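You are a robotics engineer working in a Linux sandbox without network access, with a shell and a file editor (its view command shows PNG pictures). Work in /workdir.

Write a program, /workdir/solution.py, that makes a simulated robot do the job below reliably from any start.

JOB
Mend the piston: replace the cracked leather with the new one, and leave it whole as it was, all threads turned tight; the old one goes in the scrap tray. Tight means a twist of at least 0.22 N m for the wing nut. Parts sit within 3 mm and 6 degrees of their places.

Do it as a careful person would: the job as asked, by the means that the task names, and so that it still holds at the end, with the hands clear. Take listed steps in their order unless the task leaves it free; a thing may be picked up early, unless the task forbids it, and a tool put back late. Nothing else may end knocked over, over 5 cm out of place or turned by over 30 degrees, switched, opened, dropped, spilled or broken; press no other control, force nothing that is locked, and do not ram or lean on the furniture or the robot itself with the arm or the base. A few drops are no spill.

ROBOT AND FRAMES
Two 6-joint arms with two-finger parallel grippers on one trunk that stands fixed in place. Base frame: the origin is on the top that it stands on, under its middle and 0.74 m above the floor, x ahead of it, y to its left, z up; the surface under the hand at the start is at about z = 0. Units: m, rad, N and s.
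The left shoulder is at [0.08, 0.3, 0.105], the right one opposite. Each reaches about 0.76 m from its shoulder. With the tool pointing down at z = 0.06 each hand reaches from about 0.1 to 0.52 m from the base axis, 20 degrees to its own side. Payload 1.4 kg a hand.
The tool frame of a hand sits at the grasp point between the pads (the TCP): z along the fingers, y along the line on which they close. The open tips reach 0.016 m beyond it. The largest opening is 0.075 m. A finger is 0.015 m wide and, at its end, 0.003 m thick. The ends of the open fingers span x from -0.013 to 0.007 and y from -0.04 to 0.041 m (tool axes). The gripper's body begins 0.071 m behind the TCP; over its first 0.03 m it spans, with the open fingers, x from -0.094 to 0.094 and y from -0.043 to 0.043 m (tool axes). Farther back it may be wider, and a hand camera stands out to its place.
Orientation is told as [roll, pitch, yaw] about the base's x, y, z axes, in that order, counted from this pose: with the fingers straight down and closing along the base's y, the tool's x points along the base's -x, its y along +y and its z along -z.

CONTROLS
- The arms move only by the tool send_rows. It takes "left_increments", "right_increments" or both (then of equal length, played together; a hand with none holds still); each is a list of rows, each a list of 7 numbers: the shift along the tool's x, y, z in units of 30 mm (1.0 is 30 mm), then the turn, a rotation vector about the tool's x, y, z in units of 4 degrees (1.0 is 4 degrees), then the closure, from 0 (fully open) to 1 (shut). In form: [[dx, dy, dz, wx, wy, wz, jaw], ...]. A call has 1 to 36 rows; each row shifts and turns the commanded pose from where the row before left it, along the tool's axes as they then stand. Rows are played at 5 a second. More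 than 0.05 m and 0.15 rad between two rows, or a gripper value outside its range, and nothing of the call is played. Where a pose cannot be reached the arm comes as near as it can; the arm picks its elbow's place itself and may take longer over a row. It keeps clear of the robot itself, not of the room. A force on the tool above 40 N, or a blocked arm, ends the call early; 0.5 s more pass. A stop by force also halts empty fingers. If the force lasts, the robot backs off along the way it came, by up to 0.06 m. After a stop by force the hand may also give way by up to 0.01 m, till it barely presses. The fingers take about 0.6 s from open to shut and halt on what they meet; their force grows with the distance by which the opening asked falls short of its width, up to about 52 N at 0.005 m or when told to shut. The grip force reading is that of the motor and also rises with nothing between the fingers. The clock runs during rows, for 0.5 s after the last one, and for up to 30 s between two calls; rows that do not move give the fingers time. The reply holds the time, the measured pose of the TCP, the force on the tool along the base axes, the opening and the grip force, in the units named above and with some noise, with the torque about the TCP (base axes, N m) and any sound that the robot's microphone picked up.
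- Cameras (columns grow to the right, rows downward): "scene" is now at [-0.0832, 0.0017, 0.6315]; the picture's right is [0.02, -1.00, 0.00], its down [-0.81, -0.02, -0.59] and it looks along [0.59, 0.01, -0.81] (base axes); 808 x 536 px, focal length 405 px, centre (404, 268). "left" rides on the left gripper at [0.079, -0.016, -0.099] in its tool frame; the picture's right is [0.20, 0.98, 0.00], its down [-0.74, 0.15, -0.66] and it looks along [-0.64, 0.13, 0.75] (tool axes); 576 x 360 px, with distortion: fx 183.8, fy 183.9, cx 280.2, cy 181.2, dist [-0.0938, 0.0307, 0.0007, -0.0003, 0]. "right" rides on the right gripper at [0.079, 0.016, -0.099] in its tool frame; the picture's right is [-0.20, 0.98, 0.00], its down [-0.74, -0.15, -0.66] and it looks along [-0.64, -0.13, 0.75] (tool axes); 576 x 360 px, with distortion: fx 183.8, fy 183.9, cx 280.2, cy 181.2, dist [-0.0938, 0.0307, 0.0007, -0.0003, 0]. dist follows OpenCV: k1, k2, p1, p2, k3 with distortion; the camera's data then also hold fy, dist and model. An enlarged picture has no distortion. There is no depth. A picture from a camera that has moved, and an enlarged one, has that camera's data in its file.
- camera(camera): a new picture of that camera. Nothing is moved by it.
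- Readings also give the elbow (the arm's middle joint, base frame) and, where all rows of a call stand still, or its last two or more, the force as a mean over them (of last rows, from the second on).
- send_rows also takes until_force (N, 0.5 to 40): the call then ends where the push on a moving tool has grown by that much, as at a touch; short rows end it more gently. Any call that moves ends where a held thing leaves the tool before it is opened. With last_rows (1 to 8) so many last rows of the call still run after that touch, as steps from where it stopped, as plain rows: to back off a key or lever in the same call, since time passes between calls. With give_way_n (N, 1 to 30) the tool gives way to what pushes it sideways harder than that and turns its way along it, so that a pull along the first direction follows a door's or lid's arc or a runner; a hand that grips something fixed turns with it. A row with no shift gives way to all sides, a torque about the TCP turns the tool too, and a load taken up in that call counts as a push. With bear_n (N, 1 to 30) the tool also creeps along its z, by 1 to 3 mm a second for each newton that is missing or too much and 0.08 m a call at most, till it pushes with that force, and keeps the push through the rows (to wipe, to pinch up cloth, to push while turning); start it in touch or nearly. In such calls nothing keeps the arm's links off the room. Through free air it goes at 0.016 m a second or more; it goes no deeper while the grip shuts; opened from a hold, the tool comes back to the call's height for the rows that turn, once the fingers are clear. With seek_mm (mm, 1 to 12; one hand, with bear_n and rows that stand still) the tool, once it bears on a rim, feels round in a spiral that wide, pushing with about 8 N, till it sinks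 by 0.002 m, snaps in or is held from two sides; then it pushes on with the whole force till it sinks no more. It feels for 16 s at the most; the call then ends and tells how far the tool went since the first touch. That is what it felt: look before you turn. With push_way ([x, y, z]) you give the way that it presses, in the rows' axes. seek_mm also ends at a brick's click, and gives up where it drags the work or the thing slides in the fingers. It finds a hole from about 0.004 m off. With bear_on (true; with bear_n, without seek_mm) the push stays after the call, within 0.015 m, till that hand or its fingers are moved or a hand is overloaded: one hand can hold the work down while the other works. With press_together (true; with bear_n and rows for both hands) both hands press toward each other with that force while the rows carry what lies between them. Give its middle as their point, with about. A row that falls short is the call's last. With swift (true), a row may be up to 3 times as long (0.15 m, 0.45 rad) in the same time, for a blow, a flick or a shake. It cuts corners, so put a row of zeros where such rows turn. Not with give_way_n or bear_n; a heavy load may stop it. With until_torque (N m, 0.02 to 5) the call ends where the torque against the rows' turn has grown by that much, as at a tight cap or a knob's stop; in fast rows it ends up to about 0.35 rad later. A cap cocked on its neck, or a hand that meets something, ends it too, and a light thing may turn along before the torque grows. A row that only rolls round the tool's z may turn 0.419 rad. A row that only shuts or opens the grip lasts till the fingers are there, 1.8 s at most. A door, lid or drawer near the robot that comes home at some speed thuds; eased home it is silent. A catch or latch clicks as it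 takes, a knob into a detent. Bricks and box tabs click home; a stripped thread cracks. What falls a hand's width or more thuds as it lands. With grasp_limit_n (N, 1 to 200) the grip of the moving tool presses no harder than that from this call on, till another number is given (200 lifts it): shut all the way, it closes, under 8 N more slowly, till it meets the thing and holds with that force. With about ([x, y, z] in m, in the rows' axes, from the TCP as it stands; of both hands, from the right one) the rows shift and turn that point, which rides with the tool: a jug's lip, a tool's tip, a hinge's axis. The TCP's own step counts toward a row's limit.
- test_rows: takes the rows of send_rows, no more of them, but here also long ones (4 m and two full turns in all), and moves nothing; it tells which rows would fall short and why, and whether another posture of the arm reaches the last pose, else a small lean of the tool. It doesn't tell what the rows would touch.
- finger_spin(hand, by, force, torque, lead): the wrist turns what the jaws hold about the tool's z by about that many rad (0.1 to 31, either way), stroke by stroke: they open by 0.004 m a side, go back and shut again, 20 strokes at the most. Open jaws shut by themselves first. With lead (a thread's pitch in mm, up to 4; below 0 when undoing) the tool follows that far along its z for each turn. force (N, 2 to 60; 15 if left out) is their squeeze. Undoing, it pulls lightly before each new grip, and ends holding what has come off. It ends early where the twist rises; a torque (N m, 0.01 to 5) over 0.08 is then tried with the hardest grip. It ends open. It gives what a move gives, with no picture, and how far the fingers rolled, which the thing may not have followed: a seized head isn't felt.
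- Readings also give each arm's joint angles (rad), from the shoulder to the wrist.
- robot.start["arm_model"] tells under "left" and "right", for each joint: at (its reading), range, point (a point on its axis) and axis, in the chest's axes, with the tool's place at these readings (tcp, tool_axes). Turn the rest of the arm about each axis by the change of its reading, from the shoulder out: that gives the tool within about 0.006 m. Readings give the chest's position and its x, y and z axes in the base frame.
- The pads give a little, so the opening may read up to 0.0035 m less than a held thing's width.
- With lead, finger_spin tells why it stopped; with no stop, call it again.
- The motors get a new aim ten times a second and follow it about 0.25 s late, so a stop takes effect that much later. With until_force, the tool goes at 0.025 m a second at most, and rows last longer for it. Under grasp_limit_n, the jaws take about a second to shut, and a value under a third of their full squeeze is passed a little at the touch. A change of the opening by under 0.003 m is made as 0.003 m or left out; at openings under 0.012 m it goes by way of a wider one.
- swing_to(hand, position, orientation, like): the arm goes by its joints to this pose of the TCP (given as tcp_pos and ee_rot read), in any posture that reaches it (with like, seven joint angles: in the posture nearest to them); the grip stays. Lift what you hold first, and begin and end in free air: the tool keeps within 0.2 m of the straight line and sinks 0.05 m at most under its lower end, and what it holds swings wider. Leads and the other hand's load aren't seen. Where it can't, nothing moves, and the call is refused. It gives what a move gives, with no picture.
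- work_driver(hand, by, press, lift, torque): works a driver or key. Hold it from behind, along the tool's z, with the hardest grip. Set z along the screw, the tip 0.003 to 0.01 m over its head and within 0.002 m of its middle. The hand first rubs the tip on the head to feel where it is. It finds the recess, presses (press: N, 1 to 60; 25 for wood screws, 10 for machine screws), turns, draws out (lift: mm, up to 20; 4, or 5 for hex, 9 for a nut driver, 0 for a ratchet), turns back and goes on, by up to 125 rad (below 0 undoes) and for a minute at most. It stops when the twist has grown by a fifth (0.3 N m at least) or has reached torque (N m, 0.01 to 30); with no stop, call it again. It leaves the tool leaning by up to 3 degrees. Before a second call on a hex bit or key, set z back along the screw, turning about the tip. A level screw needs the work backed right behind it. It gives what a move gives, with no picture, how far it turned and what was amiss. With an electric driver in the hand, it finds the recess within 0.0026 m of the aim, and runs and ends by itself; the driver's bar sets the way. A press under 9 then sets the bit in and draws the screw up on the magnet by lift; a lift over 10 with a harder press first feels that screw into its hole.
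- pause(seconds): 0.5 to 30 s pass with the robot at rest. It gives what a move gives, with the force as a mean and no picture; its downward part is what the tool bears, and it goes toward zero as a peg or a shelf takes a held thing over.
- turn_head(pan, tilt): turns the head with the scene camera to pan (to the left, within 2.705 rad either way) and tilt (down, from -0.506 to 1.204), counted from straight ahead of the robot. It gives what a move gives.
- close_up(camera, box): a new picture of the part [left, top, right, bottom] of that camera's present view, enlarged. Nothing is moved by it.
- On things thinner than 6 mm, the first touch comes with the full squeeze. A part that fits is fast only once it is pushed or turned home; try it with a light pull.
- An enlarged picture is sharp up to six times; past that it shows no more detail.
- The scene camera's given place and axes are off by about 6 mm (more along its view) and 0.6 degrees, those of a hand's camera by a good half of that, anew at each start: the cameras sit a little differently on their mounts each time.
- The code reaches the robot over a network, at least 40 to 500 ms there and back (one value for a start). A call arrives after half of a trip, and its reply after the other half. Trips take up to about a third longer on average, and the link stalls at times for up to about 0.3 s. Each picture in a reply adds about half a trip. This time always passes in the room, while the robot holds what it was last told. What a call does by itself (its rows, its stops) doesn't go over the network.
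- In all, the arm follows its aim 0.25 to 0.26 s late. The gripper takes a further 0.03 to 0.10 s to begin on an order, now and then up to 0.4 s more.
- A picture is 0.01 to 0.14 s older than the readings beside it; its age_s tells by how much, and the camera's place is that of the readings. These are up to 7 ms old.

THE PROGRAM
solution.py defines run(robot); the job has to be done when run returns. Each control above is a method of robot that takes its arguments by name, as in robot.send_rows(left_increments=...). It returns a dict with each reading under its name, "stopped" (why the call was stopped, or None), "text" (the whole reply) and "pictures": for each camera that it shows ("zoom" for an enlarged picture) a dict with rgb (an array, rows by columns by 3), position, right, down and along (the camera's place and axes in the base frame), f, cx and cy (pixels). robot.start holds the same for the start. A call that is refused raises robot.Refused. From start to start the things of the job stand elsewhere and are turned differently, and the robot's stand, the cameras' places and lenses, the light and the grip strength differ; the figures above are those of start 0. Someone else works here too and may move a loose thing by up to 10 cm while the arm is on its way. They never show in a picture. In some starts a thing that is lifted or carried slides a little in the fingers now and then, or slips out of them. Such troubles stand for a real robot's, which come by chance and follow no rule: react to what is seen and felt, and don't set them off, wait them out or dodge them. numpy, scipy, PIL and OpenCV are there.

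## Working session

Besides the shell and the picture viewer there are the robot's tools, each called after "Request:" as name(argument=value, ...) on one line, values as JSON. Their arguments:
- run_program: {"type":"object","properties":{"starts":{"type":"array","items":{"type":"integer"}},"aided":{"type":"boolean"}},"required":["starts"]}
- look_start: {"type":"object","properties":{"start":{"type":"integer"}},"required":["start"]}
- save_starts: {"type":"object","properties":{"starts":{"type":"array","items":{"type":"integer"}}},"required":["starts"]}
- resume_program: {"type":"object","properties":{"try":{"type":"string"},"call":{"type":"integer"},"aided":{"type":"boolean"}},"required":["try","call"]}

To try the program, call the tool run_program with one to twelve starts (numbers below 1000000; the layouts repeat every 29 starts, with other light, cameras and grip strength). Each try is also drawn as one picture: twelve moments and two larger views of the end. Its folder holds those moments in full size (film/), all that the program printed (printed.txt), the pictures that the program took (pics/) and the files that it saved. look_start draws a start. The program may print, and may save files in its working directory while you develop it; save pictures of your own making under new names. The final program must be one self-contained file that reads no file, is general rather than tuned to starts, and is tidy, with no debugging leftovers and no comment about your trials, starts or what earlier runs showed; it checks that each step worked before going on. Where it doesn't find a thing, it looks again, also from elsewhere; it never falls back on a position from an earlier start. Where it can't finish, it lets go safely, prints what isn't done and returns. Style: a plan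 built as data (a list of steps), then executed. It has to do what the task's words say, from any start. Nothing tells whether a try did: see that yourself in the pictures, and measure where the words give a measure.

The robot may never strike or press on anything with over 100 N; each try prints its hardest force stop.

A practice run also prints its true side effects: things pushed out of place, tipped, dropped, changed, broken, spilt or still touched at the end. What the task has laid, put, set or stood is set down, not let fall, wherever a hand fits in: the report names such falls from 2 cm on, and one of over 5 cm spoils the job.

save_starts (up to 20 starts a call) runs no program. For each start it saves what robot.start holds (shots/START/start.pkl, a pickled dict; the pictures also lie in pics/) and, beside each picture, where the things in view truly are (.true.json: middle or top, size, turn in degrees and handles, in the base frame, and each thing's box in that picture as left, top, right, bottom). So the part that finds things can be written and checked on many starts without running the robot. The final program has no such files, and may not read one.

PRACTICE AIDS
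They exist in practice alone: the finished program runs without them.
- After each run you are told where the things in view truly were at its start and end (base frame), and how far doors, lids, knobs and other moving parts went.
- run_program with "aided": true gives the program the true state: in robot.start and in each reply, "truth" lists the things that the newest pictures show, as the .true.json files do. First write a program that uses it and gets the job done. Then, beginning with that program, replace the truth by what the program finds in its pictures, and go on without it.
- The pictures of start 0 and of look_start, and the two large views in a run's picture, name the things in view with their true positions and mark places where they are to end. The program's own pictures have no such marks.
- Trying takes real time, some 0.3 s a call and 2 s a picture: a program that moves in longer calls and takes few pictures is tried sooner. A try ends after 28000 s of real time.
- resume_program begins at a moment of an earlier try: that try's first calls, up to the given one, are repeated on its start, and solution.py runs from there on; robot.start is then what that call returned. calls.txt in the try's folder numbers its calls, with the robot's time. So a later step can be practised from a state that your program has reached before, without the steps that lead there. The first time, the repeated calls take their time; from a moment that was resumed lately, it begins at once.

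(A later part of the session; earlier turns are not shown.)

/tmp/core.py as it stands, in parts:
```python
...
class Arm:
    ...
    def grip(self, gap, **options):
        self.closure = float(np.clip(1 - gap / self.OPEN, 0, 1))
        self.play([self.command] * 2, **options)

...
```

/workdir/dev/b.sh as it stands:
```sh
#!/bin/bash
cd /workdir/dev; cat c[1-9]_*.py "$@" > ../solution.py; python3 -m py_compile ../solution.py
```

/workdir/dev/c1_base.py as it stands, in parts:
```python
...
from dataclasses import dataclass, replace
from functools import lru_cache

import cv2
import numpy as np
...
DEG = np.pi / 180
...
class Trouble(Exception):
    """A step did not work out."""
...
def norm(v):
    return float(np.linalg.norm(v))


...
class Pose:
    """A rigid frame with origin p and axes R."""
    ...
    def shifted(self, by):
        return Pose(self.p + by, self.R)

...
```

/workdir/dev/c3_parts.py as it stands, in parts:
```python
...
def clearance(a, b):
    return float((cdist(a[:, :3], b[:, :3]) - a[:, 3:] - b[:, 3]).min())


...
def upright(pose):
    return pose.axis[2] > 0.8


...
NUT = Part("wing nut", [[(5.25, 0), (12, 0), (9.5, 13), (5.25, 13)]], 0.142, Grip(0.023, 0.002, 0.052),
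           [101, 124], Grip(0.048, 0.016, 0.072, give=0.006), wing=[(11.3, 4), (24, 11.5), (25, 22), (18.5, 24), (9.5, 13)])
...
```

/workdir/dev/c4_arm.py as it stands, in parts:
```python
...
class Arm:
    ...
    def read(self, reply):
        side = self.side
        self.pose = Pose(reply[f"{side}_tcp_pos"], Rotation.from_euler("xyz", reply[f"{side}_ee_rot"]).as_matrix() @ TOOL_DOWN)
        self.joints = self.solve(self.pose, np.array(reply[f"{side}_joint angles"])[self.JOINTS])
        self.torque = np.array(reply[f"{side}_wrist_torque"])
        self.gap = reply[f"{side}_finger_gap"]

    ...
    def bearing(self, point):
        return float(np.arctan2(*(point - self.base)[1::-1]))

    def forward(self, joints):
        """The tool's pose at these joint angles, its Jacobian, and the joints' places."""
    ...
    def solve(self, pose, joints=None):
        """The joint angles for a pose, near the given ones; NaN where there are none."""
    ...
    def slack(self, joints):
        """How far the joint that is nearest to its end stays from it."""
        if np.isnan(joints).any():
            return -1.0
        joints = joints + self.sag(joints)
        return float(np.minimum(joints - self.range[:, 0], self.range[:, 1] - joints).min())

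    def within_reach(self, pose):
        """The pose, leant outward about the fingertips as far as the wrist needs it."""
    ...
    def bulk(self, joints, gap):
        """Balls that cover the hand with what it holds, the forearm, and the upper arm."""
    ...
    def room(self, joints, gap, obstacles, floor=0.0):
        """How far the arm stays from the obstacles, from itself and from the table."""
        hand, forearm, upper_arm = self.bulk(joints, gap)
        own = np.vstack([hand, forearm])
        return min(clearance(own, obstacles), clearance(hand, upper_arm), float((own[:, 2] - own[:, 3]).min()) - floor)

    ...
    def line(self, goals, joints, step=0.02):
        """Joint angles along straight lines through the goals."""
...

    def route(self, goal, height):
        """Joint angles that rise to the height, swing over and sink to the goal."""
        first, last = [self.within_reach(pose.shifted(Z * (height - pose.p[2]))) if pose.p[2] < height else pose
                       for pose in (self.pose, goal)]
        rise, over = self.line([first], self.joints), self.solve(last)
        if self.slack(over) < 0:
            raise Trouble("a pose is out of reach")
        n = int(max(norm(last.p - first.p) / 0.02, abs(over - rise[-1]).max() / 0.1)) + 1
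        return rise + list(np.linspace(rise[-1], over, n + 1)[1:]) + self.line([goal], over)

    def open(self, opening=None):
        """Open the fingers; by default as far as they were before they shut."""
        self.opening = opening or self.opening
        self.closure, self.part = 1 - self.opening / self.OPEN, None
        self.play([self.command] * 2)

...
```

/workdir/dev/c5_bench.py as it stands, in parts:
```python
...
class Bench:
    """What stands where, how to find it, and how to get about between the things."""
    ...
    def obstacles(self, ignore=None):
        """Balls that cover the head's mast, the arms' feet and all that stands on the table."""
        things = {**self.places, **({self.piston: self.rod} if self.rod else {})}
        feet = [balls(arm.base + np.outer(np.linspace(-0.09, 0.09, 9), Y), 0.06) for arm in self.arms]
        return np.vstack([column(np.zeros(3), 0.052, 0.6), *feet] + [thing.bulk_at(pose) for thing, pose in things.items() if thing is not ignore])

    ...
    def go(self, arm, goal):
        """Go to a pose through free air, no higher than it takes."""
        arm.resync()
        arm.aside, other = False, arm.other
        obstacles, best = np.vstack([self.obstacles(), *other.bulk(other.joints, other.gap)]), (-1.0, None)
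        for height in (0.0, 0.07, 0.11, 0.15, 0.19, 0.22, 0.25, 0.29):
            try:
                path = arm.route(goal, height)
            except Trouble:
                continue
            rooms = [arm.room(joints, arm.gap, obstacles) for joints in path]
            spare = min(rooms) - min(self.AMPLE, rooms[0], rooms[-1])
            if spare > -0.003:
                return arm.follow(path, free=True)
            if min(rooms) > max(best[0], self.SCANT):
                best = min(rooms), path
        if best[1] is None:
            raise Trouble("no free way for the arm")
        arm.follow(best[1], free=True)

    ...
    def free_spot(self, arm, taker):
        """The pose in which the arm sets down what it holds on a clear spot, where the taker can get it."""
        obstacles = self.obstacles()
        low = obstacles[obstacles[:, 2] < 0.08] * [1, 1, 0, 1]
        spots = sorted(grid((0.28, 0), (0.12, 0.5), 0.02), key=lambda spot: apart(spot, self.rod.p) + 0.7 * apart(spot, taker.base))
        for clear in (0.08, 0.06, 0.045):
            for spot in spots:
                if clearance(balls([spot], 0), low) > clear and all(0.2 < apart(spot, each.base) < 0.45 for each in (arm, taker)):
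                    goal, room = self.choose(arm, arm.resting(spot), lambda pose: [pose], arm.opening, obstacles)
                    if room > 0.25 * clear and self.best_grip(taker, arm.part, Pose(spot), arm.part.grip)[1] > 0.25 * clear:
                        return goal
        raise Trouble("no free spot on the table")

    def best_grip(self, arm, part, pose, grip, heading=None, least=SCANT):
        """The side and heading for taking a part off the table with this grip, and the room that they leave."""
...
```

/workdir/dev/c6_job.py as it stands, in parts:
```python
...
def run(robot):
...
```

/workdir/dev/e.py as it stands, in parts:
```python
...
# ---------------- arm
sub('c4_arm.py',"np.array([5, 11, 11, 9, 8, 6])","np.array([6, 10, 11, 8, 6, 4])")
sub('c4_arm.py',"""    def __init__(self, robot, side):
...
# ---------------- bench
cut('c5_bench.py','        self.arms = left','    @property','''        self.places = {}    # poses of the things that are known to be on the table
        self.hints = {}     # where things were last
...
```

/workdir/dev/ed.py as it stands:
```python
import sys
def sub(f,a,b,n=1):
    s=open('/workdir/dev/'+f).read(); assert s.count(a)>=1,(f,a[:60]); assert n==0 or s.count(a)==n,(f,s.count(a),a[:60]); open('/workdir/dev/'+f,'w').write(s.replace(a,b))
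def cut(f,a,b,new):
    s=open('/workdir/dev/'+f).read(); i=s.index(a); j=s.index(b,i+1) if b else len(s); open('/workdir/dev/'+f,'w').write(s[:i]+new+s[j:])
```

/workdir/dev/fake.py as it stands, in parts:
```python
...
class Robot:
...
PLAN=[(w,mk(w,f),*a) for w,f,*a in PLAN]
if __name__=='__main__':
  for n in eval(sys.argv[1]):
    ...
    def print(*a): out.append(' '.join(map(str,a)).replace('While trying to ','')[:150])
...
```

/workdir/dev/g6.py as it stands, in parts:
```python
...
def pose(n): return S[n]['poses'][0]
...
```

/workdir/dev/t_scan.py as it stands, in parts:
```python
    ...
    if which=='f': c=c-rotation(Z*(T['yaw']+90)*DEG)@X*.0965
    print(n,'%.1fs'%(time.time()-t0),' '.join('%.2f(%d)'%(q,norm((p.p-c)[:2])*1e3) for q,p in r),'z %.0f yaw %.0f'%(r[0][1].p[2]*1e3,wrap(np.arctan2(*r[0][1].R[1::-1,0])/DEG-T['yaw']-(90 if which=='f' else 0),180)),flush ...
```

```bash
cd /workdir/dev && cat > /tmp/d1.py <<'EOF'
import sys
sys.argv=['x']
src=open('/workdir/dev/fake.py').read().replace("if __name__=='__main__':","if 0:")
exec(src)
import builtins
n=int(os.environ['N'])
R=Robot(n%29,n,'')
_go=Bench.go
def go(self,arm,goal):
    try: return _go(self,arm,goal)
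    except Trouble:
        other=arm.other
        ob=np.vstack([self.obstacles(), *other.bulk(other.joints, other.gap)])
        builtins.print('from',arm.pose.p*1e3,'to',goal.p*1e3,arm.side,arm.part and arm.part.name, 'q',arm.joints*10, arm.solve(goal)*10)
        for h in (0,.07,.11,.15,.19,.22,.25,.29):
            try: path=arm.route(goal,h)
            except Trouble as e: builtins.print(h,e); continue
            rooms=np.array([arm.room(j,arm.gap,ob) for j in path]); k=rooms.argmin()
            hand,fore,up=arm.bulk(path[k],arm.gap)
            builtins.print(h,'r0 %.1f r1 %.1f min %.1f at %d/%d'%(rooms[0]*1e3,rooms[-1]*1e3,rooms[k]*1e3,k,len(path)),'ob %.1f up %.1f'%(clearance(np.vstack([hand,fore]),ob)*1e3,clearance(hand,up)*1e3),arm.forward(path[k])[0].p*1e3)
        raise SystemExit
Bench.go=go
run(R)
EOF
N=2 python3 /tmp/d1.py & N=4 python3 /tmp/d1.py > /tmp/o4; wait; cat /tmp/o4
```

```text
from [173.  140.2  53.5] to [270.3 131.2 200.5] left new leather q [12.5 -1.4 22.7 12.3 21.5 19.6] [ 7.  -3.6 18.9 10.1 16.4  1. ]
0 r0 27.4 r1 25.5 min 0.7 at 16/21 ob 0.7 up 104.1 [247.1 123.1 169.8]
0.07 r0 27.2 r1 25.5 min 1.1 at 16/21 ob 1.1 up 104.0 [246.2 124.  172.3]
0.11 r0 27.3 r1 25.5 min 2.9 at 18/23 ob 2.9 up 104.3 [244.4 125.8 178.4]
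0.15 a pose is out of reach
0.19 a pose is out of reach
0.22 a pose is out of reach
0.25 a pose is out of reach
0.29 a pose is out of reach
from [183.2 125.5  53.5] to [270.3 131.2 200.5] left new leather q [12.2 -0.8 22.2 12.1 21.5 19.3] [ 7.  -3.6 18.9 10.1 16.4  1. ]
0 r0 27.2 r1 25.5 min -1.4 at 16/21 ob -1.4 up 103.5 [250.  121.8 170.5]
0.07 r0 26.7 r1 25.5 min -0.0 at 16/21 ob -0.0 up 103.4 [249.1 122.8 173. ]
0.11 r0 26.8 r1 25.5 min 2.0 at 18/23 ob 2.0 up 103.6 [247.4 124.5 179.1]
0.15 r0 26.6 r1 25.5 min 7.9 at 20/25 ob 7.9 up 104.1 [245.3 125.6 185.9]
0.19 a pose is out of reach
0.22 a pose is out of reach
0.25 a pose is out of reach
0.29 a pose is out of reach
```

```bash
cd /workdir/dev && python3 - <<'EOF'
from ed import *
cut('c4_arm.py','    def route(self, goal, height):','    def open(self','''    def sweep(self, joints, goal):
        """Joint angles that change evenly, from the given ones to those of a pose."""
        last = self.solve(goal)
        if self.slack(last) < 0:
            raise Trouble("a pose is out of reach")
        n = int(max(norm(goal.p - self.forward(joints)[0].p) / 0.02, abs(last - joints).max() / 0.1)) + 1
        return list(np.linspace(joints, last, n + 1)[1:])

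    def route(self, goal, height, straight):
        """Joint angles that rise to the height, straight or turning the hand, swing over and sink to the goal."""
        first, last = [self.within_reach(pose.shifted(Z * (height - pose.p[2]))) if pose.p[2] < height else pose
                       for pose in (self.pose if straight else Pose(self.pose.p, goal.R), goal)]
        path = self.line([first], self.joints) if straight else self.sweep(self.joints, first)
        path += self.sweep(path[-1], last)
        return path + self.line([goal], path[-1])

''')
sub('c5_bench.py','''        for height in (0.0, 0.07, 0.11, 0.15, 0.19, 0.22, 0.25, 0.29):
            try:
                path = arm.route(goal, height)''','''        for straight, height in product((True, False), (0.0, 0.07, 0.11, 0.15, 0.19, 0.22, 0.25, 0.29)):
            try:
                path = arm.route(goal, height, straight)''')
sub('c1_base.py','from functools import lru_cache\n','from functools import lru_cache\nfrom itertools import product\n')
EOF
python3 fake.py "[2,4]" &
cat > /tmp/d2.py <<'EOF'
import sys
sys.argv=['x']
src=open('/workdir/dev/fake.py').read().replace("if __name__=='__main__':","if 0:")
exec(src)
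import builtins
n=int(os.environ['N'])
R=Robot(n%29,n,'')
_bg=Bench.best_grip
cnt=[0]
def bg(self,arm,part,pose,grip,heading=None,least=Bench.SCANT):
    r=_bg(self,arm,part,pose,grip,heading,least)
    if part is NUT:
        builtins.print(R.step,arm.side,pose.p*1e3,'yaw %.0f'%(np.arctan2(pose.R[1,0],pose.R[0,0])/DEG),'bear %.0f'%(arm.bearing(pose.p)/DEG),'tilt %.0f'%(grip.tilt/DEG),r[0] and r[0][1]/DEG,r[1]); cnt[0]+=1
        if cnt[0]>16: raise SystemExit
    return r
Bench.best_grip=bg
run(R)
EOF
N=5 python3 /tmp/d2.py; wait
```

```text
unscrew the wing nut and set it aside right [ 160. -100.    0.] yaw 0 bear 63 tilt 20 0.0 0.020856764871132465
start the wing nut on its thread right [ 158.5 -102.8    0. ] yaw 63 bear 63 tilt 20 None 0.008
start the wing nut on its thread right [ 158.5 -102.8    0. ] yaw 63 bear 63 tilt 20 None 0.008
start the wing nut on its thread right [ 158.5 -102.8    0. ] yaw 63 bear 63 tilt 0 63.409874342374074 0.025
start the wing nut on its thread right [ 158.5 -102.8    0. ] yaw 63 bear 63 tilt 0 63.409874342374074 0.025
start the wing nut on its thread right [ 160. -100.    0.] yaw 0 bear 63 tilt 20 0.0 0.020856764871132465
start the wing nut on its thread right [ 158.6 -102.7    0. ] yaw 63 bear 63 tilt 20 None 0.008
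start the wing nut on its thread right [ 158.6 -102.7    0. ] yaw 63 bear 63 tilt 20 None 0.008
start the wing nut on its thread right [ 158.6 -102.7    0. ] yaw 63 bear 63 tilt 0 63.40987401271159 0.025
start the wing nut on its thread right [ 158.6 -102.7    0. ] yaw 63 bear 63 tilt 0 63.40987401271159 0.025
start the wing nut on its thread right [ 160. -100.    0.] yaw 0 bear 63 tilt 20 0.0 0.020856764871132465
start the wing nut on its thread right [ 158.6 -102.7    0. ] yaw 63 bear 63 tilt 20 None 0.008
start the wing nut on its thread right [ 158.6 -102.7    0. ] yaw 63 bear 63 tilt 20 None 0.008
start the wing nut on its thread right [ 158.6 -102.7    0. ] yaw 63 bear 63 tilt 0 63.40987368017313 0.025
start the wing nut on its thread right [ 158.6 -102.7    0. ] yaw 63 bear 63 tilt 0 63.40987368017313 0.025
start the wing nut on its thread right [ 160. -100.    0.] yaw 0 bear 63 tilt 20 0.0 0.020856764871132465
start the wing nut on its thread right [ 158.6 -102.7    0. ] yaw 63 bear 63 tilt 20 None 0.008
2 OK t 1031 calls 512 pics 151 cpu 11 (0.02, 'piston', 'fit the new leather') [] []
4 OK t 1038 calls 514 pics 151 cpu 9 (0.023, 'piston', 'set the valve disc aside') [] []
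```

```bash
cd /workdir/dev && python3 - <<'EOF'
from ed import *
sub('c5_bench.py','''                    if room > 0.25 * clear and self.best_grip(taker, arm.part, Pose(spot), arm.part.grip)[1] > 0.25 * clear:
                        return goal
''','''                    if room > 0.25 * clear:
                        pose = goal @ arm.held if upright(goal @ arm.held) else Pose(spot)
                        if self.best_grip(taker, arm.part, pose, arm.part.grip)[1] > 0.25 * clear:
                            return goal
''')
EOF
(python3 fake.py "range(0,15)" > /tmp/fa.txt &  python3 fake.py "range(15,29)" > /tmp/fb.txt; wait); cat /tmp/fa.txt /tmp/fb.txt | cut -c1-220
```

```text
0 OK t 1035 calls 511 pics 151 cpu 10 (0.024, 'piston', 'fit the valve disc') [] []
1 OK t 1035 calls 512 pics 151 cpu 11 (0.012, 'piston', 'fit the new leather') [] []
2 OK t 1031 calls 512 pics 151 cpu 10 (0.02, 'piston', 'fit the new leather') [] []
3 OK t 1030 calls 516 pics 151 cpu 10 (0.021, 'piston', 'fit the new leather') [] []
4 OK t 1038 calls 514 pics 151 cpu 10 (0.023, 'piston', 'set the valve disc aside') [] []
5 OK t 1101 calls 533 pics 156 cpu 13 (0.019, 'piston', 'put the cracked leather in the scrap tray') [] []
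6 OK t 1036 calls 513 pics 151 cpu 12 (0.023, 'piston', 'set the valve disc aside') [] []
7 OK t 1044 calls 510 pics 151 cpu 13 (0.022, 'piston', 'set the valve seat aside') [] []
8 OK t 1035 calls 512 pics 151 cpu 10 (0.021, 'piston', 'fit the valve seat') [] []
9 OK t 1035 calls 515 pics 151 cpu 10 (0.021, 'leaflet', 'fit the new leather') [] []
10 OK t 1040 calls 515 pics 151 cpu 10 (0.023, 'piston', 'pull the cracked leather off the valve seat') [] []
11 OK t 1030 calls 510 pics 151 cpu 13 (0.023, 'piston', 'pull the cracked leather off the valve seat') [] []
12 OK t 1074 calls 534 pics 157 cpu 12 (0.022, 'piston', 'fit the new leather') [] []
13 OK t 1033 calls 515 pics 151 cpu 11 (0.023, 'piston', 'pull the cracked leather off the valve seat') [] []
14 OK t 1072 calls 533 pics 157 cpu 12 (0.013, 'piston', 'fit the new leather') [] []
15 OK t 1032 calls 507 pics 151 cpu 10 (0.023, 'piston', 'put the cracked leather in the scrap tray') [] []
16 OK t 1040 calls 518 pics 151 cpu 10 (0.016, 'piston', 'fit the new leather') [] []
17 OK t 1037 calls 507 pics 151 cpu 10 (0.022, 'piston', 'set the valve seat aside') [] []
18 OK t 1041 calls 514 pics 151 cpu 10 (0.024, 'piston', 'fit the valve seat') [] []
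19 OK t 1036 calls 513 pics 151 cpu 11 (0.021, 'piston', 'fit the valve seat') [] []
20 OK t 1034 calls 512 pics 151 cpu 10 (0.023, 'piston', 'pull the cracked leather off the valve seat') [] []
21 OK t 1039 calls 517 pics 151 cpu 10 (0.024, 'piston', 'fit the valve seat') [] []
22 OK t 1038 calls 514 pics 151 cpu 11 (0.024, 'piston', 'fit the valve disc') [] []
23 OK t 1045 calls 512 pics 151 cpu 10 (0.022, 'piston', 'fit the valve disc') [] []
24 OK t 1030 calls 508 pics 151 cpu 10 (0.019, 'leaflet', 'fit the new leather') [] []
25 OK t 1027 calls 509 pics 151 cpu 10 (0.023, 'piston', 'pull the cracked leather off the valve seat') [] []
26 OK t 1041 calls 519 pics 151 cpu 11 (0.023, 'piston', 'take the hands clear') [] []
27 OK t 1047 calls 515 pics 151 cpu 12 (0.023, 'piston', 'pull the cracked leather off the valve seat') [] []
28 OK t 1045 calls 516 pics 151 cpu 13 (0.024, 'piston', 'fit the valve seat') [] []
```

```bash
cd /workdir/dev && ./b.sh dbg2.py && mkdir -p bak/d && cp c[1-9]_*.py bak/d/ && (nohup sh -c 'nice python3 fake.py "range(0,29)" m > /tmp/fm.txt; nice python3 fake.py "range(0,29)" s > /tmp/fs.txt; nice python3 fake.py "range(29,58)" msf > /tmp/fsf.txt' >/dev/null 2>&1 &)
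```

```text
(no output)
```

Request:
run_program(starts=[58,60,63,66,72,75,79,84])

```text
start 58: the program ran to its end; ended at 1670 s after 831 calls; force stops 0; side effects: none; picture: runs/029_start58/film.png
truly, at the start (base frame, m): new leather middle [0.374, 0.094, 0.008], turned -98.0 degrees; brass valve seat middle [0.29, 0.15, 0.084], turned -90.0 degrees; red valve disc middle [0.29, 0.15, 0.104], turned -90.0 degrees; iron valve weight middle [0.29, 0.15, 0.119], turned -90.0 degrees; steel collar middle [0.29, 0.15, 0.136], turned -90.0 degrees; wing nut middle [0.29, 0.15, 0.154], turned -90.0 degrees; cracked leather middle [0.29, 0.15, 0.073], turned -90.0 degrees; scrap top [0.37, -0.1, 0.004], turned -90.0 degrees; piston leaflet middle [0.614, 0.278, 0.133], turned -91.0 degrees; scrap tray middle [0.37, -0.1, 0.012], turned -90.0 degrees; seedling pot middle [0.65, -0.44, 0.043], turned 0.0 degrees
truly, at the end (base frame, m): new leather middle [0.289, 0.15, 0.074], turned -18.0 degrees; brass valve seat middle [0.29, 0.15, 0.085], turned -90.0 degrees; red valve disc middle [0.29, 0.15, 0.104], turned -88.0 degrees; iron valve weight middle [0.29, 0.15, 0.119], turned -88.0 degrees; steel collar middle [0.29, 0.151, 0.136], turned -71.0 degrees; wing nut middle [0.29, 0.15, 0.154], turned -113.0 degrees; cracked leather middle [0.375, -0.098, 0.012], turned 49.0 degrees; scrap top [0.372, -0.088, 0.004], turned -90.0 degrees; scrap tray middle [0.372, -0.088, 0.012], turned -90.0 degrees; piston leaflet middle [0.614, 0.278, 0.133], turned -91.0 degrees; seedling pot middle [0.65, -0.44, 0.043], turned 0.0 degrees
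While trying to set the valve weight aside: the valve weight slipped from the fingers.
While trying to fit the valve disc: the valve disc did not go onto the rod.
The piston is mended.

start 60: the program ran to its end; ended at 5060 s after 2348 calls; force stops 0; side effects: none; picture: runs/029_start60/film.png
truly, at the start (base frame, m): new leather middle [0.162, 0.165, 0.008], turned -50.0 degrees; brass valve seat middle [0.29, 0.15, 0.084], turned -90.0 degrees; red valve disc middle [0.29, 0.15, 0.104], turned -90.0 degrees; iron valve weight middle [0.29, 0.15, 0.119], turned -90.0 degrees; steel collar middle [0.29, 0.15, 0.136], turned -90.0 degrees; wing nut middle [0.29, 0.15, 0.154], turned -90.0 degrees; cracked leather middle [0.29, 0.15, 0.073], turned -90.0 degrees; scrap top [0.37, -0.1, 0.004], turned -90.0 degrees; piston leaflet middle [0.575, 0.19, 0.133], turned -98.0 degrees; scrap tray middle [0.37, -0.1, 0.012], turned -90.0 degrees; seedling pot middle [0.65, -0.44, 0.043], turned 0.0 degrees
truly, at the end (base frame, m): 
While trying to fit the valve weight: the valve weight did not go onto the rod.
While trying to start the wing nut on its thread: the wing nut is not where it was expected.
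While trying to turn the wing nut tight: the wing nut does not get tight.
While trying to turn the wing nut tight: the wing nut does not get tight.
While trying to turn the wing nut tight: the wing nut does not get tight.
While trying to turn the wing nut tight: the wing nut does not get tight.
While trying to turn the wing nut tight: the wing nut does not get tight.
While trying to turn the wing nut tight: the wing nut does not get tight.
Not done: turn the wing nut tight; take the hands clear.

start 63: the program ran to its end; ended at 741 s after 372 calls; force stops 0; side effects: none; picture: runs/029_start63/film.png
truly, at the start (base frame, m): new leather middle [0.255, 0.073, 0.008], turned 143.0 degrees; brass valve seat middle [0.29, -0.05, 0.084], turned -90.0 degrees; red valve disc middle [0.29, -0.05, 0.104], turned -90.0 degrees; iron valve weight middle [0.29, -0.05, 0.119], turned -90.0 degrees; steel collar middle [0.29, -0.05, 0.136], turned -90.0 degrees; wing nut middle [0.29, -0.05, 0.154], turned -90.0 degrees; cracked leather middle [0.29, -0.05, 0.073], turned -90.0 degrees; scrap top [0.25, -0.314, 0.004], turned -135.0 degrees; scrap tray middle [0.25, -0.314, 0.012], turned -135.0 degrees; piston leaflet middle [0.559, -0.028, 0.133], turned -84.0 degrees; seedling pot middle [0.65, -0.64, 0.043], turned 0.0 degrees
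truly, at the end (base frame, m): new leather middle [0.255, 0.073, 0.008], turned 143.0 degrees; brass valve seat middle [0.196, -0.462, 0.015], turned 159.0 degrees; red valve disc middle [0.397, -0.319, 0.005], turned -141.0 degrees; iron valve weight middle [0.157, 0.028, 0.011], turned -20.0 degrees; steel collar middle [0.362, -0.199, 0.006], turned -118.0 degrees; wing nut middle [0.16, -0.074, 0.012], turned -120.0 degrees; cracked leather middle [0.321, 0.005, 0.016], turned -44.0 degrees; scrap top [0.25, -0.314, 0.004], turned -135.0 degrees; scrap tray middle [0.25, -0.314, 0.012], turned -135.0 degrees
While trying to pull the cracked leather off the valve seat: stopped in row 1 (left hand): the held thing left the tool; the commanded pose is now the measured one.
While trying to put the cracked leather in the scrap tray: the cracked leather slipped from the fingers.
While trying to put the cracked leather in the scrap tray: the cracked leather slipped from the fingers.
While trying to put the cracked leather in the scrap tray: the cracked leather is not where it was expected.
While trying to put the cracked leather in the scrap tray: the cracked leather slipped from the fingers.
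While trying to put the cracked leather in the scrap tray: the cracked leather slipped from the fingers.
While trying to put the cracked leather in the scrap tray: the cracked leather slipped from the fingers.
Not done: put the cracked leather in the scrap tray; fit the new leather; fit the valve seat; fit the valve disc; fit the valve weight; fit the collar; start the wing nut on its thread; turn the wing nut tight; take the hands clear.

start 66: the program ran to its end; ended at 3640 s after 1479 calls; force stops 0; side effects: none; picture: runs/029_start66/film.png
truly, at the start (base frame, m): new leather middle [0.165, 0.041, 0.008], turned -149.0 degrees; brass valve seat middle [0.29, 0.15, 0.084], turned -90.0 degrees; red valve disc middle [0.29, 0.15, 0.104], turned -90.0 degrees; iron valve weight middle [0.29, 0.15, 0.119], turned -90.0 degrees; steel collar middle [0.29, 0.15, 0.136], turned -90.0 degrees; wing nut middle [0.29, 0.15, 0.154], turned -90.0 degrees; cracked leather middle [0.29, 0.15, 0.073], turned -90.0 degrees; scrap top [0.37, -0.1, 0.004], turned -90.0 degrees; scrap tray middle [0.37, -0.1, 0.012], turned -90.0 degrees; piston leaflet middle [0.615, 0.194, 0.133], turned -92.0 degrees; seedling pot middle [0.65, -0.44, 0.043], turned 0.0 degrees
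truly, at the end (base frame, m): new leather middle [0.29, 0.149, 0.074], turned -89.0 degrees; brass valve seat middle [0.29, 0.149, 0.085], turned -90.0 degrees; red valve disc middle [0.29, 0.15, 0.104], turned -91.0 degrees; iron valve weight middle [0.291, 0.15, 0.119], turned -77.0 degrees; steel collar middle [0.291, 0.15, 0.136], turned -91.0 degrees; wing nut middle [0.29, 0.15, 0.154], turned -107.0 degrees; cracked leather middle [0.381, -0.13, 0.012], turned -39.0 degrees; scrap top [0.369, -0.095, 0.004], turned -90.0 degrees; scrap tray middle [0.369, -0.095, 0.012], turned -90.0 degrees; piston leaflet middle [0.615, 0.194, 0.133], turned -92.0 degrees; seedling pot middle [0.65, -0.44, 0.043], turned 0.0 degrees
While trying to turn the wing nut tight: the wing nut does not get tight.
While trying to turn the wing nut tight: the wing nut does not get tight.
While trying to turn the wing nut tight: the wing nut does not get tight.
The piston is mended.

start 72: the program ran to its end; ended at 544 s after 269 calls; force stops 1, the hardest at 40 N; side effects: none; picture: runs/029_start72/film.png
truly, at the start (base frame, m): new leather middle [0.132, 0.185, 0.008], turned 47.0 degrees; brass valve seat middle [0.29, 0.15, 0.084], turned -90.0 degrees; red valve disc middle [0.29, 0.15, 0.104], turned -90.0 degrees; iron valve weight middle [0.29, 0.15, 0.119], turned -90.0 degrees; steel collar middle [0.29, 0.15, 0.136], turned -90.0 degrees; wing nut middle [0.29, 0.15, 0.154], turned -90.0 degrees; cracked leather middle [0.29, 0.15, 0.073], turned -90.0 degrees; scrap top [0.228, -0.113, 0.004], turned 69.0 degrees; piston leaflet middle [0.586, 0.305, 0.133], turned -100.0 degrees; scrap tray middle [0.228, -0.113, 0.012], turned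 69.0 degrees; seedling pot middle [0.65, -0.44, 0.043], turned 0.0 degrees
truly, at the end (base frame, m): new leather middle [0.132, 0.185, 0.008], turned 47.0 degrees; brass valve seat middle [0.404, 0.051, 0.015], turned -43.0 degrees; red valve disc middle [0.259, 0.37, 0.005], turned -14.0 degrees; iron valve weight middle [0.359, 0.282, 0.011], turned -55.0 degrees; steel collar middle [0.255, 0.278, 0.006], turned -105.0 degrees; wing nut middle [0.185, 0.098, 0.012], turned 163.0 degrees; cracked leather middle [0.29, 0.149, 0.074], turned -83.0 degrees; scrap top [0.228, -0.113, 0.004], turned 69.0 degrees; scrap tray middle [0.228, -0.113, 0.012], turned 69.0 degrees; piston leaflet middle [0.586, 0.305, 0.133], turned -100.0 degrees; seedling pot middle [0.65, -0.44, 0.043], turned 0.0 degrees
While trying to set the collar aside: the collar slipped from the fingers.
While trying to pull the cracked leather off the valve seat: the fingers did not close on the part.
While trying to put the cracked leather in the scrap tray: the cracked leather is not where it was expected.
While trying to put the cracked leather in the scrap tray: stopped in row 21 (left hand): the force on the tool passed its limit at 40 N (the readings are from after the stop); the commanded pose is now the measured one.
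While trying to put the cracked leather in the scrap tray: the cracked leather is out of reach.
While trying to put the cracked leather in the scrap tray: the cracked leather is out of reach.
While trying to put the cracked leather in the scrap tray: the cracked leather is out of reach.
While trying to put the cracked leather in the scrap tray: the cracked leather is out of reach.
Not done: put the cracked leather in the scrap tray; fit the new leather; fit the valve seat; fit the valve disc; fit the valve weight; fit the collar; start the wing nut on its thread; turn the wing nut tight; take the hands clear.

start 75: the program ran to its end; ended at 4372 s after 2102 calls; force stops 0; side effects: none; picture: runs/029_start75/film.png
truly, at the start (base frame, m): new leather middle [0.309, 0.077, 0.008], turned 80.0 degrees; brass valve seat middle [0.19, 0.15, 0.084], turned -90.0 degrees; red valve disc middle [0.19, 0.15, 0.104], turned -90.0 degrees; iron valve weight middle [0.19, 0.15, 0.119], turned -90.0 degrees; wing nut middle [0.19, 0.15, 0.154], turned -90.0 degrees; cracked leather middle [0.19, 0.15, 0.073], turned -90.0 degrees; scrap top [0.27, -0.1, 0.004], turned -90.0 degrees; piston leaflet middle [0.509, 0.223, 0.133], turned -87.0 degrees; seedling pot middle [0.55, -0.44, 0.043], turned 0.0 degrees; scrap tray middle [0.27, -0.1, 0.012], turned -90.0 degrees
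truly, at the end (base frame, m): new leather middle [0.19, 0.151, 0.074], turned 38.0 degrees; brass valve seat middle [0.19, 0.151, 0.085], turned -15.0 degrees; red valve disc middle [0.19, 0.15, 0.104], turned -75.0 degrees; iron valve weight middle [0.19, 0.151, 0.119], turned -90.0 degrees; steel collar middle [0.19, 0.15, 0.136], turned -89.0 degrees; wing nut middle [0.19, 0.15, 0.154], turned -118.0 degrees; cracked leather middle [0.276, -0.107, 0.012], turned 58.0 degrees; scrap top [0.271, -0.106, 0.004], turned -90.0 degrees; piston leaflet middle [0.509, 0.223, 0.133], turned -87.0 degrees; scrap tray middle [0.271, -0.106, 0.012], turned -90.0 degrees; seedling pot middle [0.55, -0.44, 0.043], turned 0.0 degrees
While trying to pull the cracked leather off the valve seat: the valve seat in the cracked leather is not where it was expected.
While trying to pull the cracked leather off the valve seat: the valve seat in the cracked leather is not where it was expected.
While trying to start the wing nut on its thread: the wing nut slipped from the fingers.
While trying to turn the wing nut tight: the wing nut does not get tight.
While trying to turn the wing nut tight: the wing nut does not get tight.
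While trying to turn the wing nut tight: the wing nut does not get tight.
While trying to turn the wing nut tight: the wing nut does not get tight.
While trying to turn the wing nut tight: the wing nut does not get tight.
The piston is mended.

start 79: the program ran to its end; ended at 331 s after 131 calls; force stops 7, the hardest at 44 N; side effects: wj wing nut is still touched; wj valve seat is still touched; picture: runs/029_start79/film.png
truly, at the start (base frame, m): new leather middle [0.337, 0.26, 0.008], turned -95.0 degrees; brass valve seat middle [0.29, 0.15, 0.084], turned -90.0 degrees; red valve disc middle [0.29, 0.15, 0.104], turned -90.0 degrees; iron valve weight middle [0.29, 0.15, 0.119], turned -90.0 degrees; steel collar middle [0.29, 0.15, 0.136], turned -90.0 degrees; wing nut middle [0.29, 0.15, 0.154], turned -90.0 degrees; cracked leather middle [0.29, 0.15, 0.073], turned -90.0 degrees; scrap top [0.37, -0.1, 0.004], turned -90.0 degrees; piston leaflet middle [0.526, 0.266, 0.133], turned -94.0 degrees; scrap tray middle [0.37, -0.1, 0.012], turned -90.0 degrees; seedling pot middle [0.65, -0.44, 0.043], turned 0.0 degrees
truly, at the end (base frame, m): new leather middle [0.337, 0.26, 0.008], turned -95.0 degrees; brass valve seat middle [0.291, 0.15, 0.084], turned -87.0 degrees; red valve disc middle [0.291, 0.15, 0.104], turned -87.0 degrees; iron valve weight middle [0.29, 0.151, 0.119], turned -81.0 degrees; wing nut middle [0.188, 0.108, 0.039], turned 166.0 degrees; cracked leather middle [0.291, 0.15, 0.073], turned -87.0 degrees; scrap top [0.37, -0.1, 0.004], turned -90.0 degrees; scrap tray middle [0.37, -0.1, 0.012], turned -90.0 degrees; piston leaflet middle [0.526, 0.266, 0.133], turned -94.0 degrees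; seedling pot middle [0.65, -0.44, 0.043], turned 0.0 degrees
While trying to unscrew the wing nut and set it aside: stopped in row 9 (left hand): the force on the tool passed its limit at 43 N (the readings are from after the stop); the commanded pose is now the measured one.
While trying to unscrew the wing nut and set it aside: stopped in row 9 (left hand): the force on the tool passed its limit at 44 N (the readings are from after the stop); the commanded pose is now the measured one.
While trying to unscrew the wing nut and set it aside: stopped in row 6 (left hand): the force on the tool passed its limit at 43 N (the readings are from after the stop); the commanded pose is now the measured one.
While trying to unscrew the wing nut and set it aside: stopped in row 5 (left hand): the force on the tool passed its limit at 40 N (the readings are from after the stop); the commanded pose is now the measured one.
While trying to unscrew the wing nut and set it aside: stopped in row 6 (left hand): the force on the tool passed its limit at 40 N (the readings are from after the stop); the commanded pose is now the measured one.
While trying to unscrew the wing nut and set it aside: stopped in row 5 (left hand): the force on the tool passed its limit at 42 N (the readings are from after the stop); the commanded pose is now the measured one.
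Not done: unscrew the wing nut and set it aside; set the collar aside; set the valve weight aside; set the valve disc aside; pull the cracked leather off the valve seat; set the valve seat aside; put the cracked leather in the scrap tray; fit the new leather; fit the valve seat; fit the valve disc; fit the valve weight; fit the collar; start the wing nut on its thread; turn the wing nut tight; take the hands clear.

start 84: the program ran to its end; ended at 1234 s after 681 calls; force stops 0; side effects: none; picture: runs/029_start84/film.png
truly, at the start (base frame, m): new leather middle [0.116, -0.086, 0.008], turned 56.0 degrees; brass valve seat middle [0.24, 0.15, 0.084], turned -90.0 degrees; red valve disc middle [0.24, 0.15, 0.104], turned -90.0 degrees; iron valve weight middle [0.24, 0.15, 0.119], turned -90.0 degrees; steel collar middle [0.24, 0.15, 0.136], turned -90.0 degrees; wing nut middle [0.24, 0.15, 0.154], turned -90.0 degrees; cracked leather middle [0.24, 0.15, 0.073], turned -90.0 degrees; scrap top [0.32, -0.1, 0.004], turned -90.0 degrees; piston leaflet middle [0.533, 0.179, 0.133], turned -83.0 degrees; scrap tray middle [0.32, -0.1, 0.012], turned -90.0 degrees; seedling pot middle [0.6, -0.44, 0.043], turned 0.0 degrees
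truly, at the end (base frame, m): 
The piston is mended.
```

```bash
cd /workdir/dev; cat /tmp/fm.txt /tmp/fs.txt /tmp/fsf.txt | grep -c OK;  cat /tmp/fm.txt /tmp/fs.txt /tmp/fsf.txt | grep -v " OK " | cut -c1-600; for s in 58 60 63 66 72 75 79 84; do tail -1 ../runs/029_start$s/log.txt; done
```

```text
66
5 FAIL t 1753 calls 550 pics 378 cpu 65 (0.019, 'piston', 'put the cracked leather in the scrap tray') ['moved new leather', 'moved new leather'] ['fit the new leather: the new leather is not where it was expected.', 'fit the new leather: the new leather is nowhere to be seen.', 'fit the new leather: the new leather is nowhere to be seen.', 'fit the new leather: the new leather is nowhere to be seen.', 'fit the new leather: the new leather is nowhere to be seen.', 'fit the new leather: the new leather is nowhere to be seen.', 'Not done: fit the new leather; fit the valve seat; fit the valve di
6 FAIL t 570 calls 260 pics 97 cpu 11 (0.023, 'piston', 'set the valve disc aside') ['moved wing nut'] ['fit the valve seat: the fingers did not close on the part.', 'fit the valve seat: the fingers did not close on the part.', 'fit the valve seat: the fingers did not close on the part.', 'fit the valve seat: the fingers did not close on the part.', 'fit the valve seat: the fingers did not close on the part.', 'fit the valve seat: the fingers did not close on the part.', 'Not done: fit the valve seat; fit the valve disc; fit the valve weight; fit the collar; start the wing nut on its thread; t
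7 FAIL t 561 calls 242 pics 94 cpu 12 (0.022, 'piston', 'set the valve seat aside') ['moved wing nut', 'moved collar', 'moved collar', 'moved valve weight', 'moved valve disc'] ['fit the valve disc: the valve disc is not where it was expected.', 'fit the valve disc: no free way for the arm.', 'fit the valve disc: no free way for the arm.', 'fit the valve disc: no free way for the arm.', 'fit the valve disc: no free way for the arm.', 'fit the valve disc: no free way for the arm.', 'Not done: fit the valve disc; fit the valve weight; fit the collar; start the wing nut on its thread; turn the wi
11 FAIL t 1997 calls 575 pics 373 cpu 26 (0.023, 'piston', 'fit the new leather') ['moved new leather', 'moved valve disc'] ['fit the new leather: the new leather is not where it was expected.', 'fit the new leather: the new leather is nowhere to be seen.', 'fit the new leather: the new leather is nowhere to be seen.', 'fit the new leather: the new leather is nowhere to be seen.', 'fit the new leather: the new leather is nowhere to be seen.', 'fit the new leather: the new leather is nowhere to be seen.', 'Not done: fit the new leather; fit the valve seat; fit the valve disc; fit the valve weig
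14 FAIL t 1548 calls 517 pics 417 cpu 24 (0.013, 'piston', 'fit the new leather') ['moved wing nut', 'moved collar', 'moved valve disc', 'moved valve weight', 'moved valve weight', 'moved wing nut'] ['fit the valve weight: the valve weight is not where it was expected.', 'fit the valve weight: the valve weight is nowhere to be seen.', 'fit the valve weight: the valve weight is nowhere to be seen.', 'fit the valve weight: the valve weight is nowhere to be seen.', 'fit the valve weight: the valve weight is nowhere to be seen.', 'fit the valve weight: the valve weight is nowhere to be seen.', 'No
20 FAIL t 618 calls 272 pics 115 cpu 9 (0.023, 'piston', 'pull the cracked leather off the valve seat') ['moved collar'] ['fit the collar: the collar is not where it was expected.', 'fit the collar: no free way for the arm.', 'fit the collar: no free way for the arm.', 'fit the collar: no free way for the arm.', 'fit the collar: no free way for the arm.', 'fit the collar: no free way for the arm.', 'Not done: fit the collar; start the wing nut on its thread; turn the wing nut tight; take the hands clear.']
5 FAIL t 1920 calls 575 pics 389 cpu 31 (0.023, 'piston', 'fit the new leather') ['fall wing nut 181', 'slip wing nut', 'slip collar', 'fall valve weight 155', 'slip valve weight', 'fall valve seat 77', 'slip valve seat', 'fall new leather 171', 'slip new leather'] ['fit the new leather: the new leather slipped from the fingers.', 'fit the new leather: the new leather is nowhere to be seen.', 'fit the new leather: the new leather is nowhere to be seen.', 'fit the new leather: the new leather is nowhere to be seen.', 'fit the new leather: the new leather is nowhere to be seen.', 'fit the new le
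14 FAIL t 1432 calls 452 pics 376 cpu 22 (0.013, 'piston', 'fit the new leather') ['fall valve disc 177', 'slip valve disc', 'fall new leather 87', 'slip new leather'] ['fit the new leather: the new leather slipped from the fingers.', 'fit the new leather: the new leather is nowhere to be seen.', 'fit the new leather: the new leather is nowhere to be seen.', 'fit the new leather: the new leather is nowhere to be seen.', 'fit the new leather: the new leather is nowhere to be seen.', 'fit the new leather: the new leather is nowhere to be seen.', 'Not done: fit the new leather; fit the valve seat
17 FAIL t 1612 calls 493 pics 405 cpu 25 (0.021, 'leaflet', 'fit the new leather') ['fall valve weight 171', 'slip valve weight', 'fall cracked leather 104', 'slip cracked leather', 'fall valve seat 30', 'slip valve seat', 'fall new leather 177', 'slip new leather'] ['fit the new leather: the new leather slipped from the fingers.', 'fit the new leather: the new leather is nowhere to be seen.', 'fit the new leather: the new leather is nowhere to be seen.', 'fit the new leather: the new leather is nowhere to be seen.', 'fit the new leather: the new leather is nowhere to be seen.', 'fit the new l
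29 FAIL t 646 calls 291 pics 128 cpu 7 (0.018, 'piston', 'fit the valve seat') ['fall valve weight 165', 'slip valve weight', 'moved collar', 'moved valve seat', 'fall valve disc 17', 'slip valve disc', 'moved collar'] ['fit the valve weight: the fingers did not close on the part.', 'fit the valve weight: the fingers did not close on the part.', 'fit the valve weight: the fingers did not close on the part.', 'fit the valve weight: the fingers did not close on the part.', 'fit the valve weight: the fingers did not close on the part.', 'fit the valve weight: the fingers did not close on the part
31 FAIL t 1712 calls 561 pics 391 cpu 23 (0.016, 'piston', 'pull the cracked leather off the valve seat') ['moved new leather', 'slip valve weight', 'moved wing nut', 'slip valve disc', 'fall valve seat 184', 'slip valve seat', 'moved wing nut', 'moved valve disc', 'slip valve seat', 'fall cracked leather 10', 'slip cracked leather', 'fall valve disc 154', 'slip valve disc', 'moved valve disc'] ['fit the valve disc: the valve disc is not where it was expected.', 'fit the valve disc: the valve disc slipped from the fingers.', 'fit the valve disc: the valve disc is nowhere to be seen.', 'fit the
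32 FAIL t 1578 calls 487 pics 372 cpu 22 (0.023, 'piston', 'set the valve disc aside') ['slip wing nut', 'moved new leather', 'moved valve weight'] ['fit the new leather: the new leather is not where it was expected.', 'fit the new leather: the new leather is nowhere to be seen.', 'fit the new leather: the new leather is nowhere to be seen.', 'fit the new leather: the new leather is nowhere to be seen.', 'fit the new leather: the new leather is nowhere to be seen.', 'fit the new leather: the new leather is nowhere to be seen.', 'Not done: fit the new leather; fit the valve seat; fit the valve 
33 FAIL t 1381 calls 429 pics 368 cpu 22 (0.022, 'piston', 'put the cracked leather in the scrap tray') ['moved wing nut', 'moved collar', 'fall cracked leather 136', 'slip cracked leather'] ['put the cracked leather in the scrap tray: the cracked leather slipped from the fingers.', 'put the cracked leather in the scrap tray: the cracked leather is nowhere to be seen.', 'put the cracked leather in the scrap tray: the cracked leather is nowhere to be seen.', 'put the cracked leather in the scrap tray: the cracked leather is nowhere to be seen.', 'put the cracked leather in the scrap tray: the c
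34 FAIL t 1770 calls 557 pics 386 cpu 23 (0.019, 'piston', 'put the cracked leather in the scrap tray') ['slip collar', 'slip valve weight', 'fall valve seat 189', 'slip valve seat', 'moved new leather', 'moved valve seat'] ['fit the new leather: the new leather is not where it was expected.', 'fit the new leather: the new leather is nowhere to be seen.', 'fit the new leather: the new leather is nowhere to be seen.', 'fit the new leather: the new leather is nowhere to be seen.', 'fit the new leather: the new leather is nowhere to be seen.', 'fit the new leather: the new leather is nowhere to b
40 FAIL t 2029 calls 589 pics 381 cpu 24 (0.023, 'piston', 'fit the new leather') ['moved collar', 'fall cracked leather 152', 'slip cracked leather', 'moved wing nut', 'moved wing nut', 'moved new leather', 'moved valve disc', 'moved valve disc'] ['fit the new leather: the new leather is not where it was expected.', 'fit the new leather: the new leather is nowhere to be seen.', 'fit the new leather: the new leather is nowhere to be seen.', 'fit the new leather: the new leather is nowhere to be seen.', 'fit the new leather: the new leather is nowhere to be seen.', 'fit the new leather: the new
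41 FAIL t 700 calls 310 pics 132 cpu 12 (0.022, 'piston', 'fit the new leather') ['fall valve weight 90', 'slip valve weight', 'fall valve seat 208', 'slip valve seat', 'moved wing nut'] ['fit the valve weight: the fingers did not close on the part.', 'fit the valve weight: the fingers did not close on the part.', 'fit the valve weight: the fingers did not close on the part.', 'fit the valve weight: the fingers did not close on the part.', 'fit the valve weight: the fingers did not close on the part.', 'fit the valve weight: the fingers did not close on the part.', 'Not done: fit the valve wei
45 FAIL t 1245 calls 344 pics 343 cpu 21 (0.023, 'piston', 'set the collar aside') ['fall collar 143', 'slip collar'] ['set the collar aside: the collar slipped from the fingers.', 'set the collar aside: the collar is nowhere to be seen.', 'set the collar aside: the collar is nowhere to be seen.', 'set the collar aside: the collar is nowhere to be seen.', 'set the collar aside: the collar is nowhere to be seen.', 'set the collar aside: the collar is nowhere to be seen.', 'Not done: set the collar aside; set the valve weight aside; set the valve disc aside; pull the cracked leather off the valv
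47 FAIL t 1695 calls 500 pics 393 cpu 25 (0.009, 'leaflet', 'fit the new leather') ['moved wing nut', 'fall valve weight 53', 'slip valve weight', 'fall valve seat 261', 'slip valve seat', 'fall new leather 154', 'slip new leather'] ['fit the new leather: the new leather slipped from the fingers.', 'fit the new leather: the new leather is nowhere to be seen.', 'fit the new leather: the new leather is nowhere to be seen.', 'fit the new leather: the new leather is nowhere to be seen.', 'fit the new leather: the new leather is nowhere to be seen.', 'fit the new leather: the new leather is nowhere
48 FAIL t 1740 calls 535 pics 386 cpu 24 (0.023, 'piston', 'set the valve disc aside') ['slip collar', 'slip valve disc', 'fall cracked leather 152', 'slip cracked leather', 'fall valve seat 135', 'slip valve seat', 'fall cracked leather 19', 'slip cracked leather', 'fall new leather 177', 'slip new leather'] ['fit the new leather: the new leather slipped from the fingers.', 'fit the new leather: the new leather is nowhere to be seen.', 'fit the new leather: the new leather is nowhere to be seen.', 'fit the new leather: the new leather is nowhere to be seen.', 'fit the new leather: the new lea
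50 FAIL t 1546 calls 472 pics 350 cpu 22 (0.013, 'piston', 'fit the new leather') ['moved valve disc', 'fall new leather 178', 'slip new leather', 'fall new leather 97', 'slip new leather'] ['fit the new leather: the new leather slipped from the fingers.', 'fit the new leather: the new leather slipped from the fingers.', 'fit the new leather: the new leather is nowhere to be seen.', 'fit the new leather: the new leather is nowhere to be seen.', 'fit the new leather: the new leather is nowhere to be seen.', 'fit the new leather: the new leather is nowhere to be seen.', 'Not done: fit the new le
56 FAIL t 672 calls 296 pics 144 cpu 9 (0.023, 'piston', 'pull the cracked leather off the valve seat') ['fall collar 18', 'slip collar', 'moved wing nut', 'fall valve weight 20', 'slip valve weight', 'slip valve weight', 'fall valve disc 18', 'slip valve disc', 'moved valve weight', 'moved collar', 'fall valve seat 164', 'slip valve seat', 'moved valve disc'] ['fit the collar: the collar is not where it was expected.', 'fit the collar: no free way for the arm.', 'fit the collar: no free way for the arm.', 'fit the collar: no free way for the arm.', 'fit the collar: no free way for the arm.', 
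 END t=1670/2218 pictures 197
 END t=5060/7023 pictures 379
 END t=741/962 pictures 126
 END t=3640/4941 pictures 271
 END t=544/799 pictures 104
 END t=4372/6075 pictures 346
 END t=331/632 pictures 37
 END t=1234/1704 pictures 164
```

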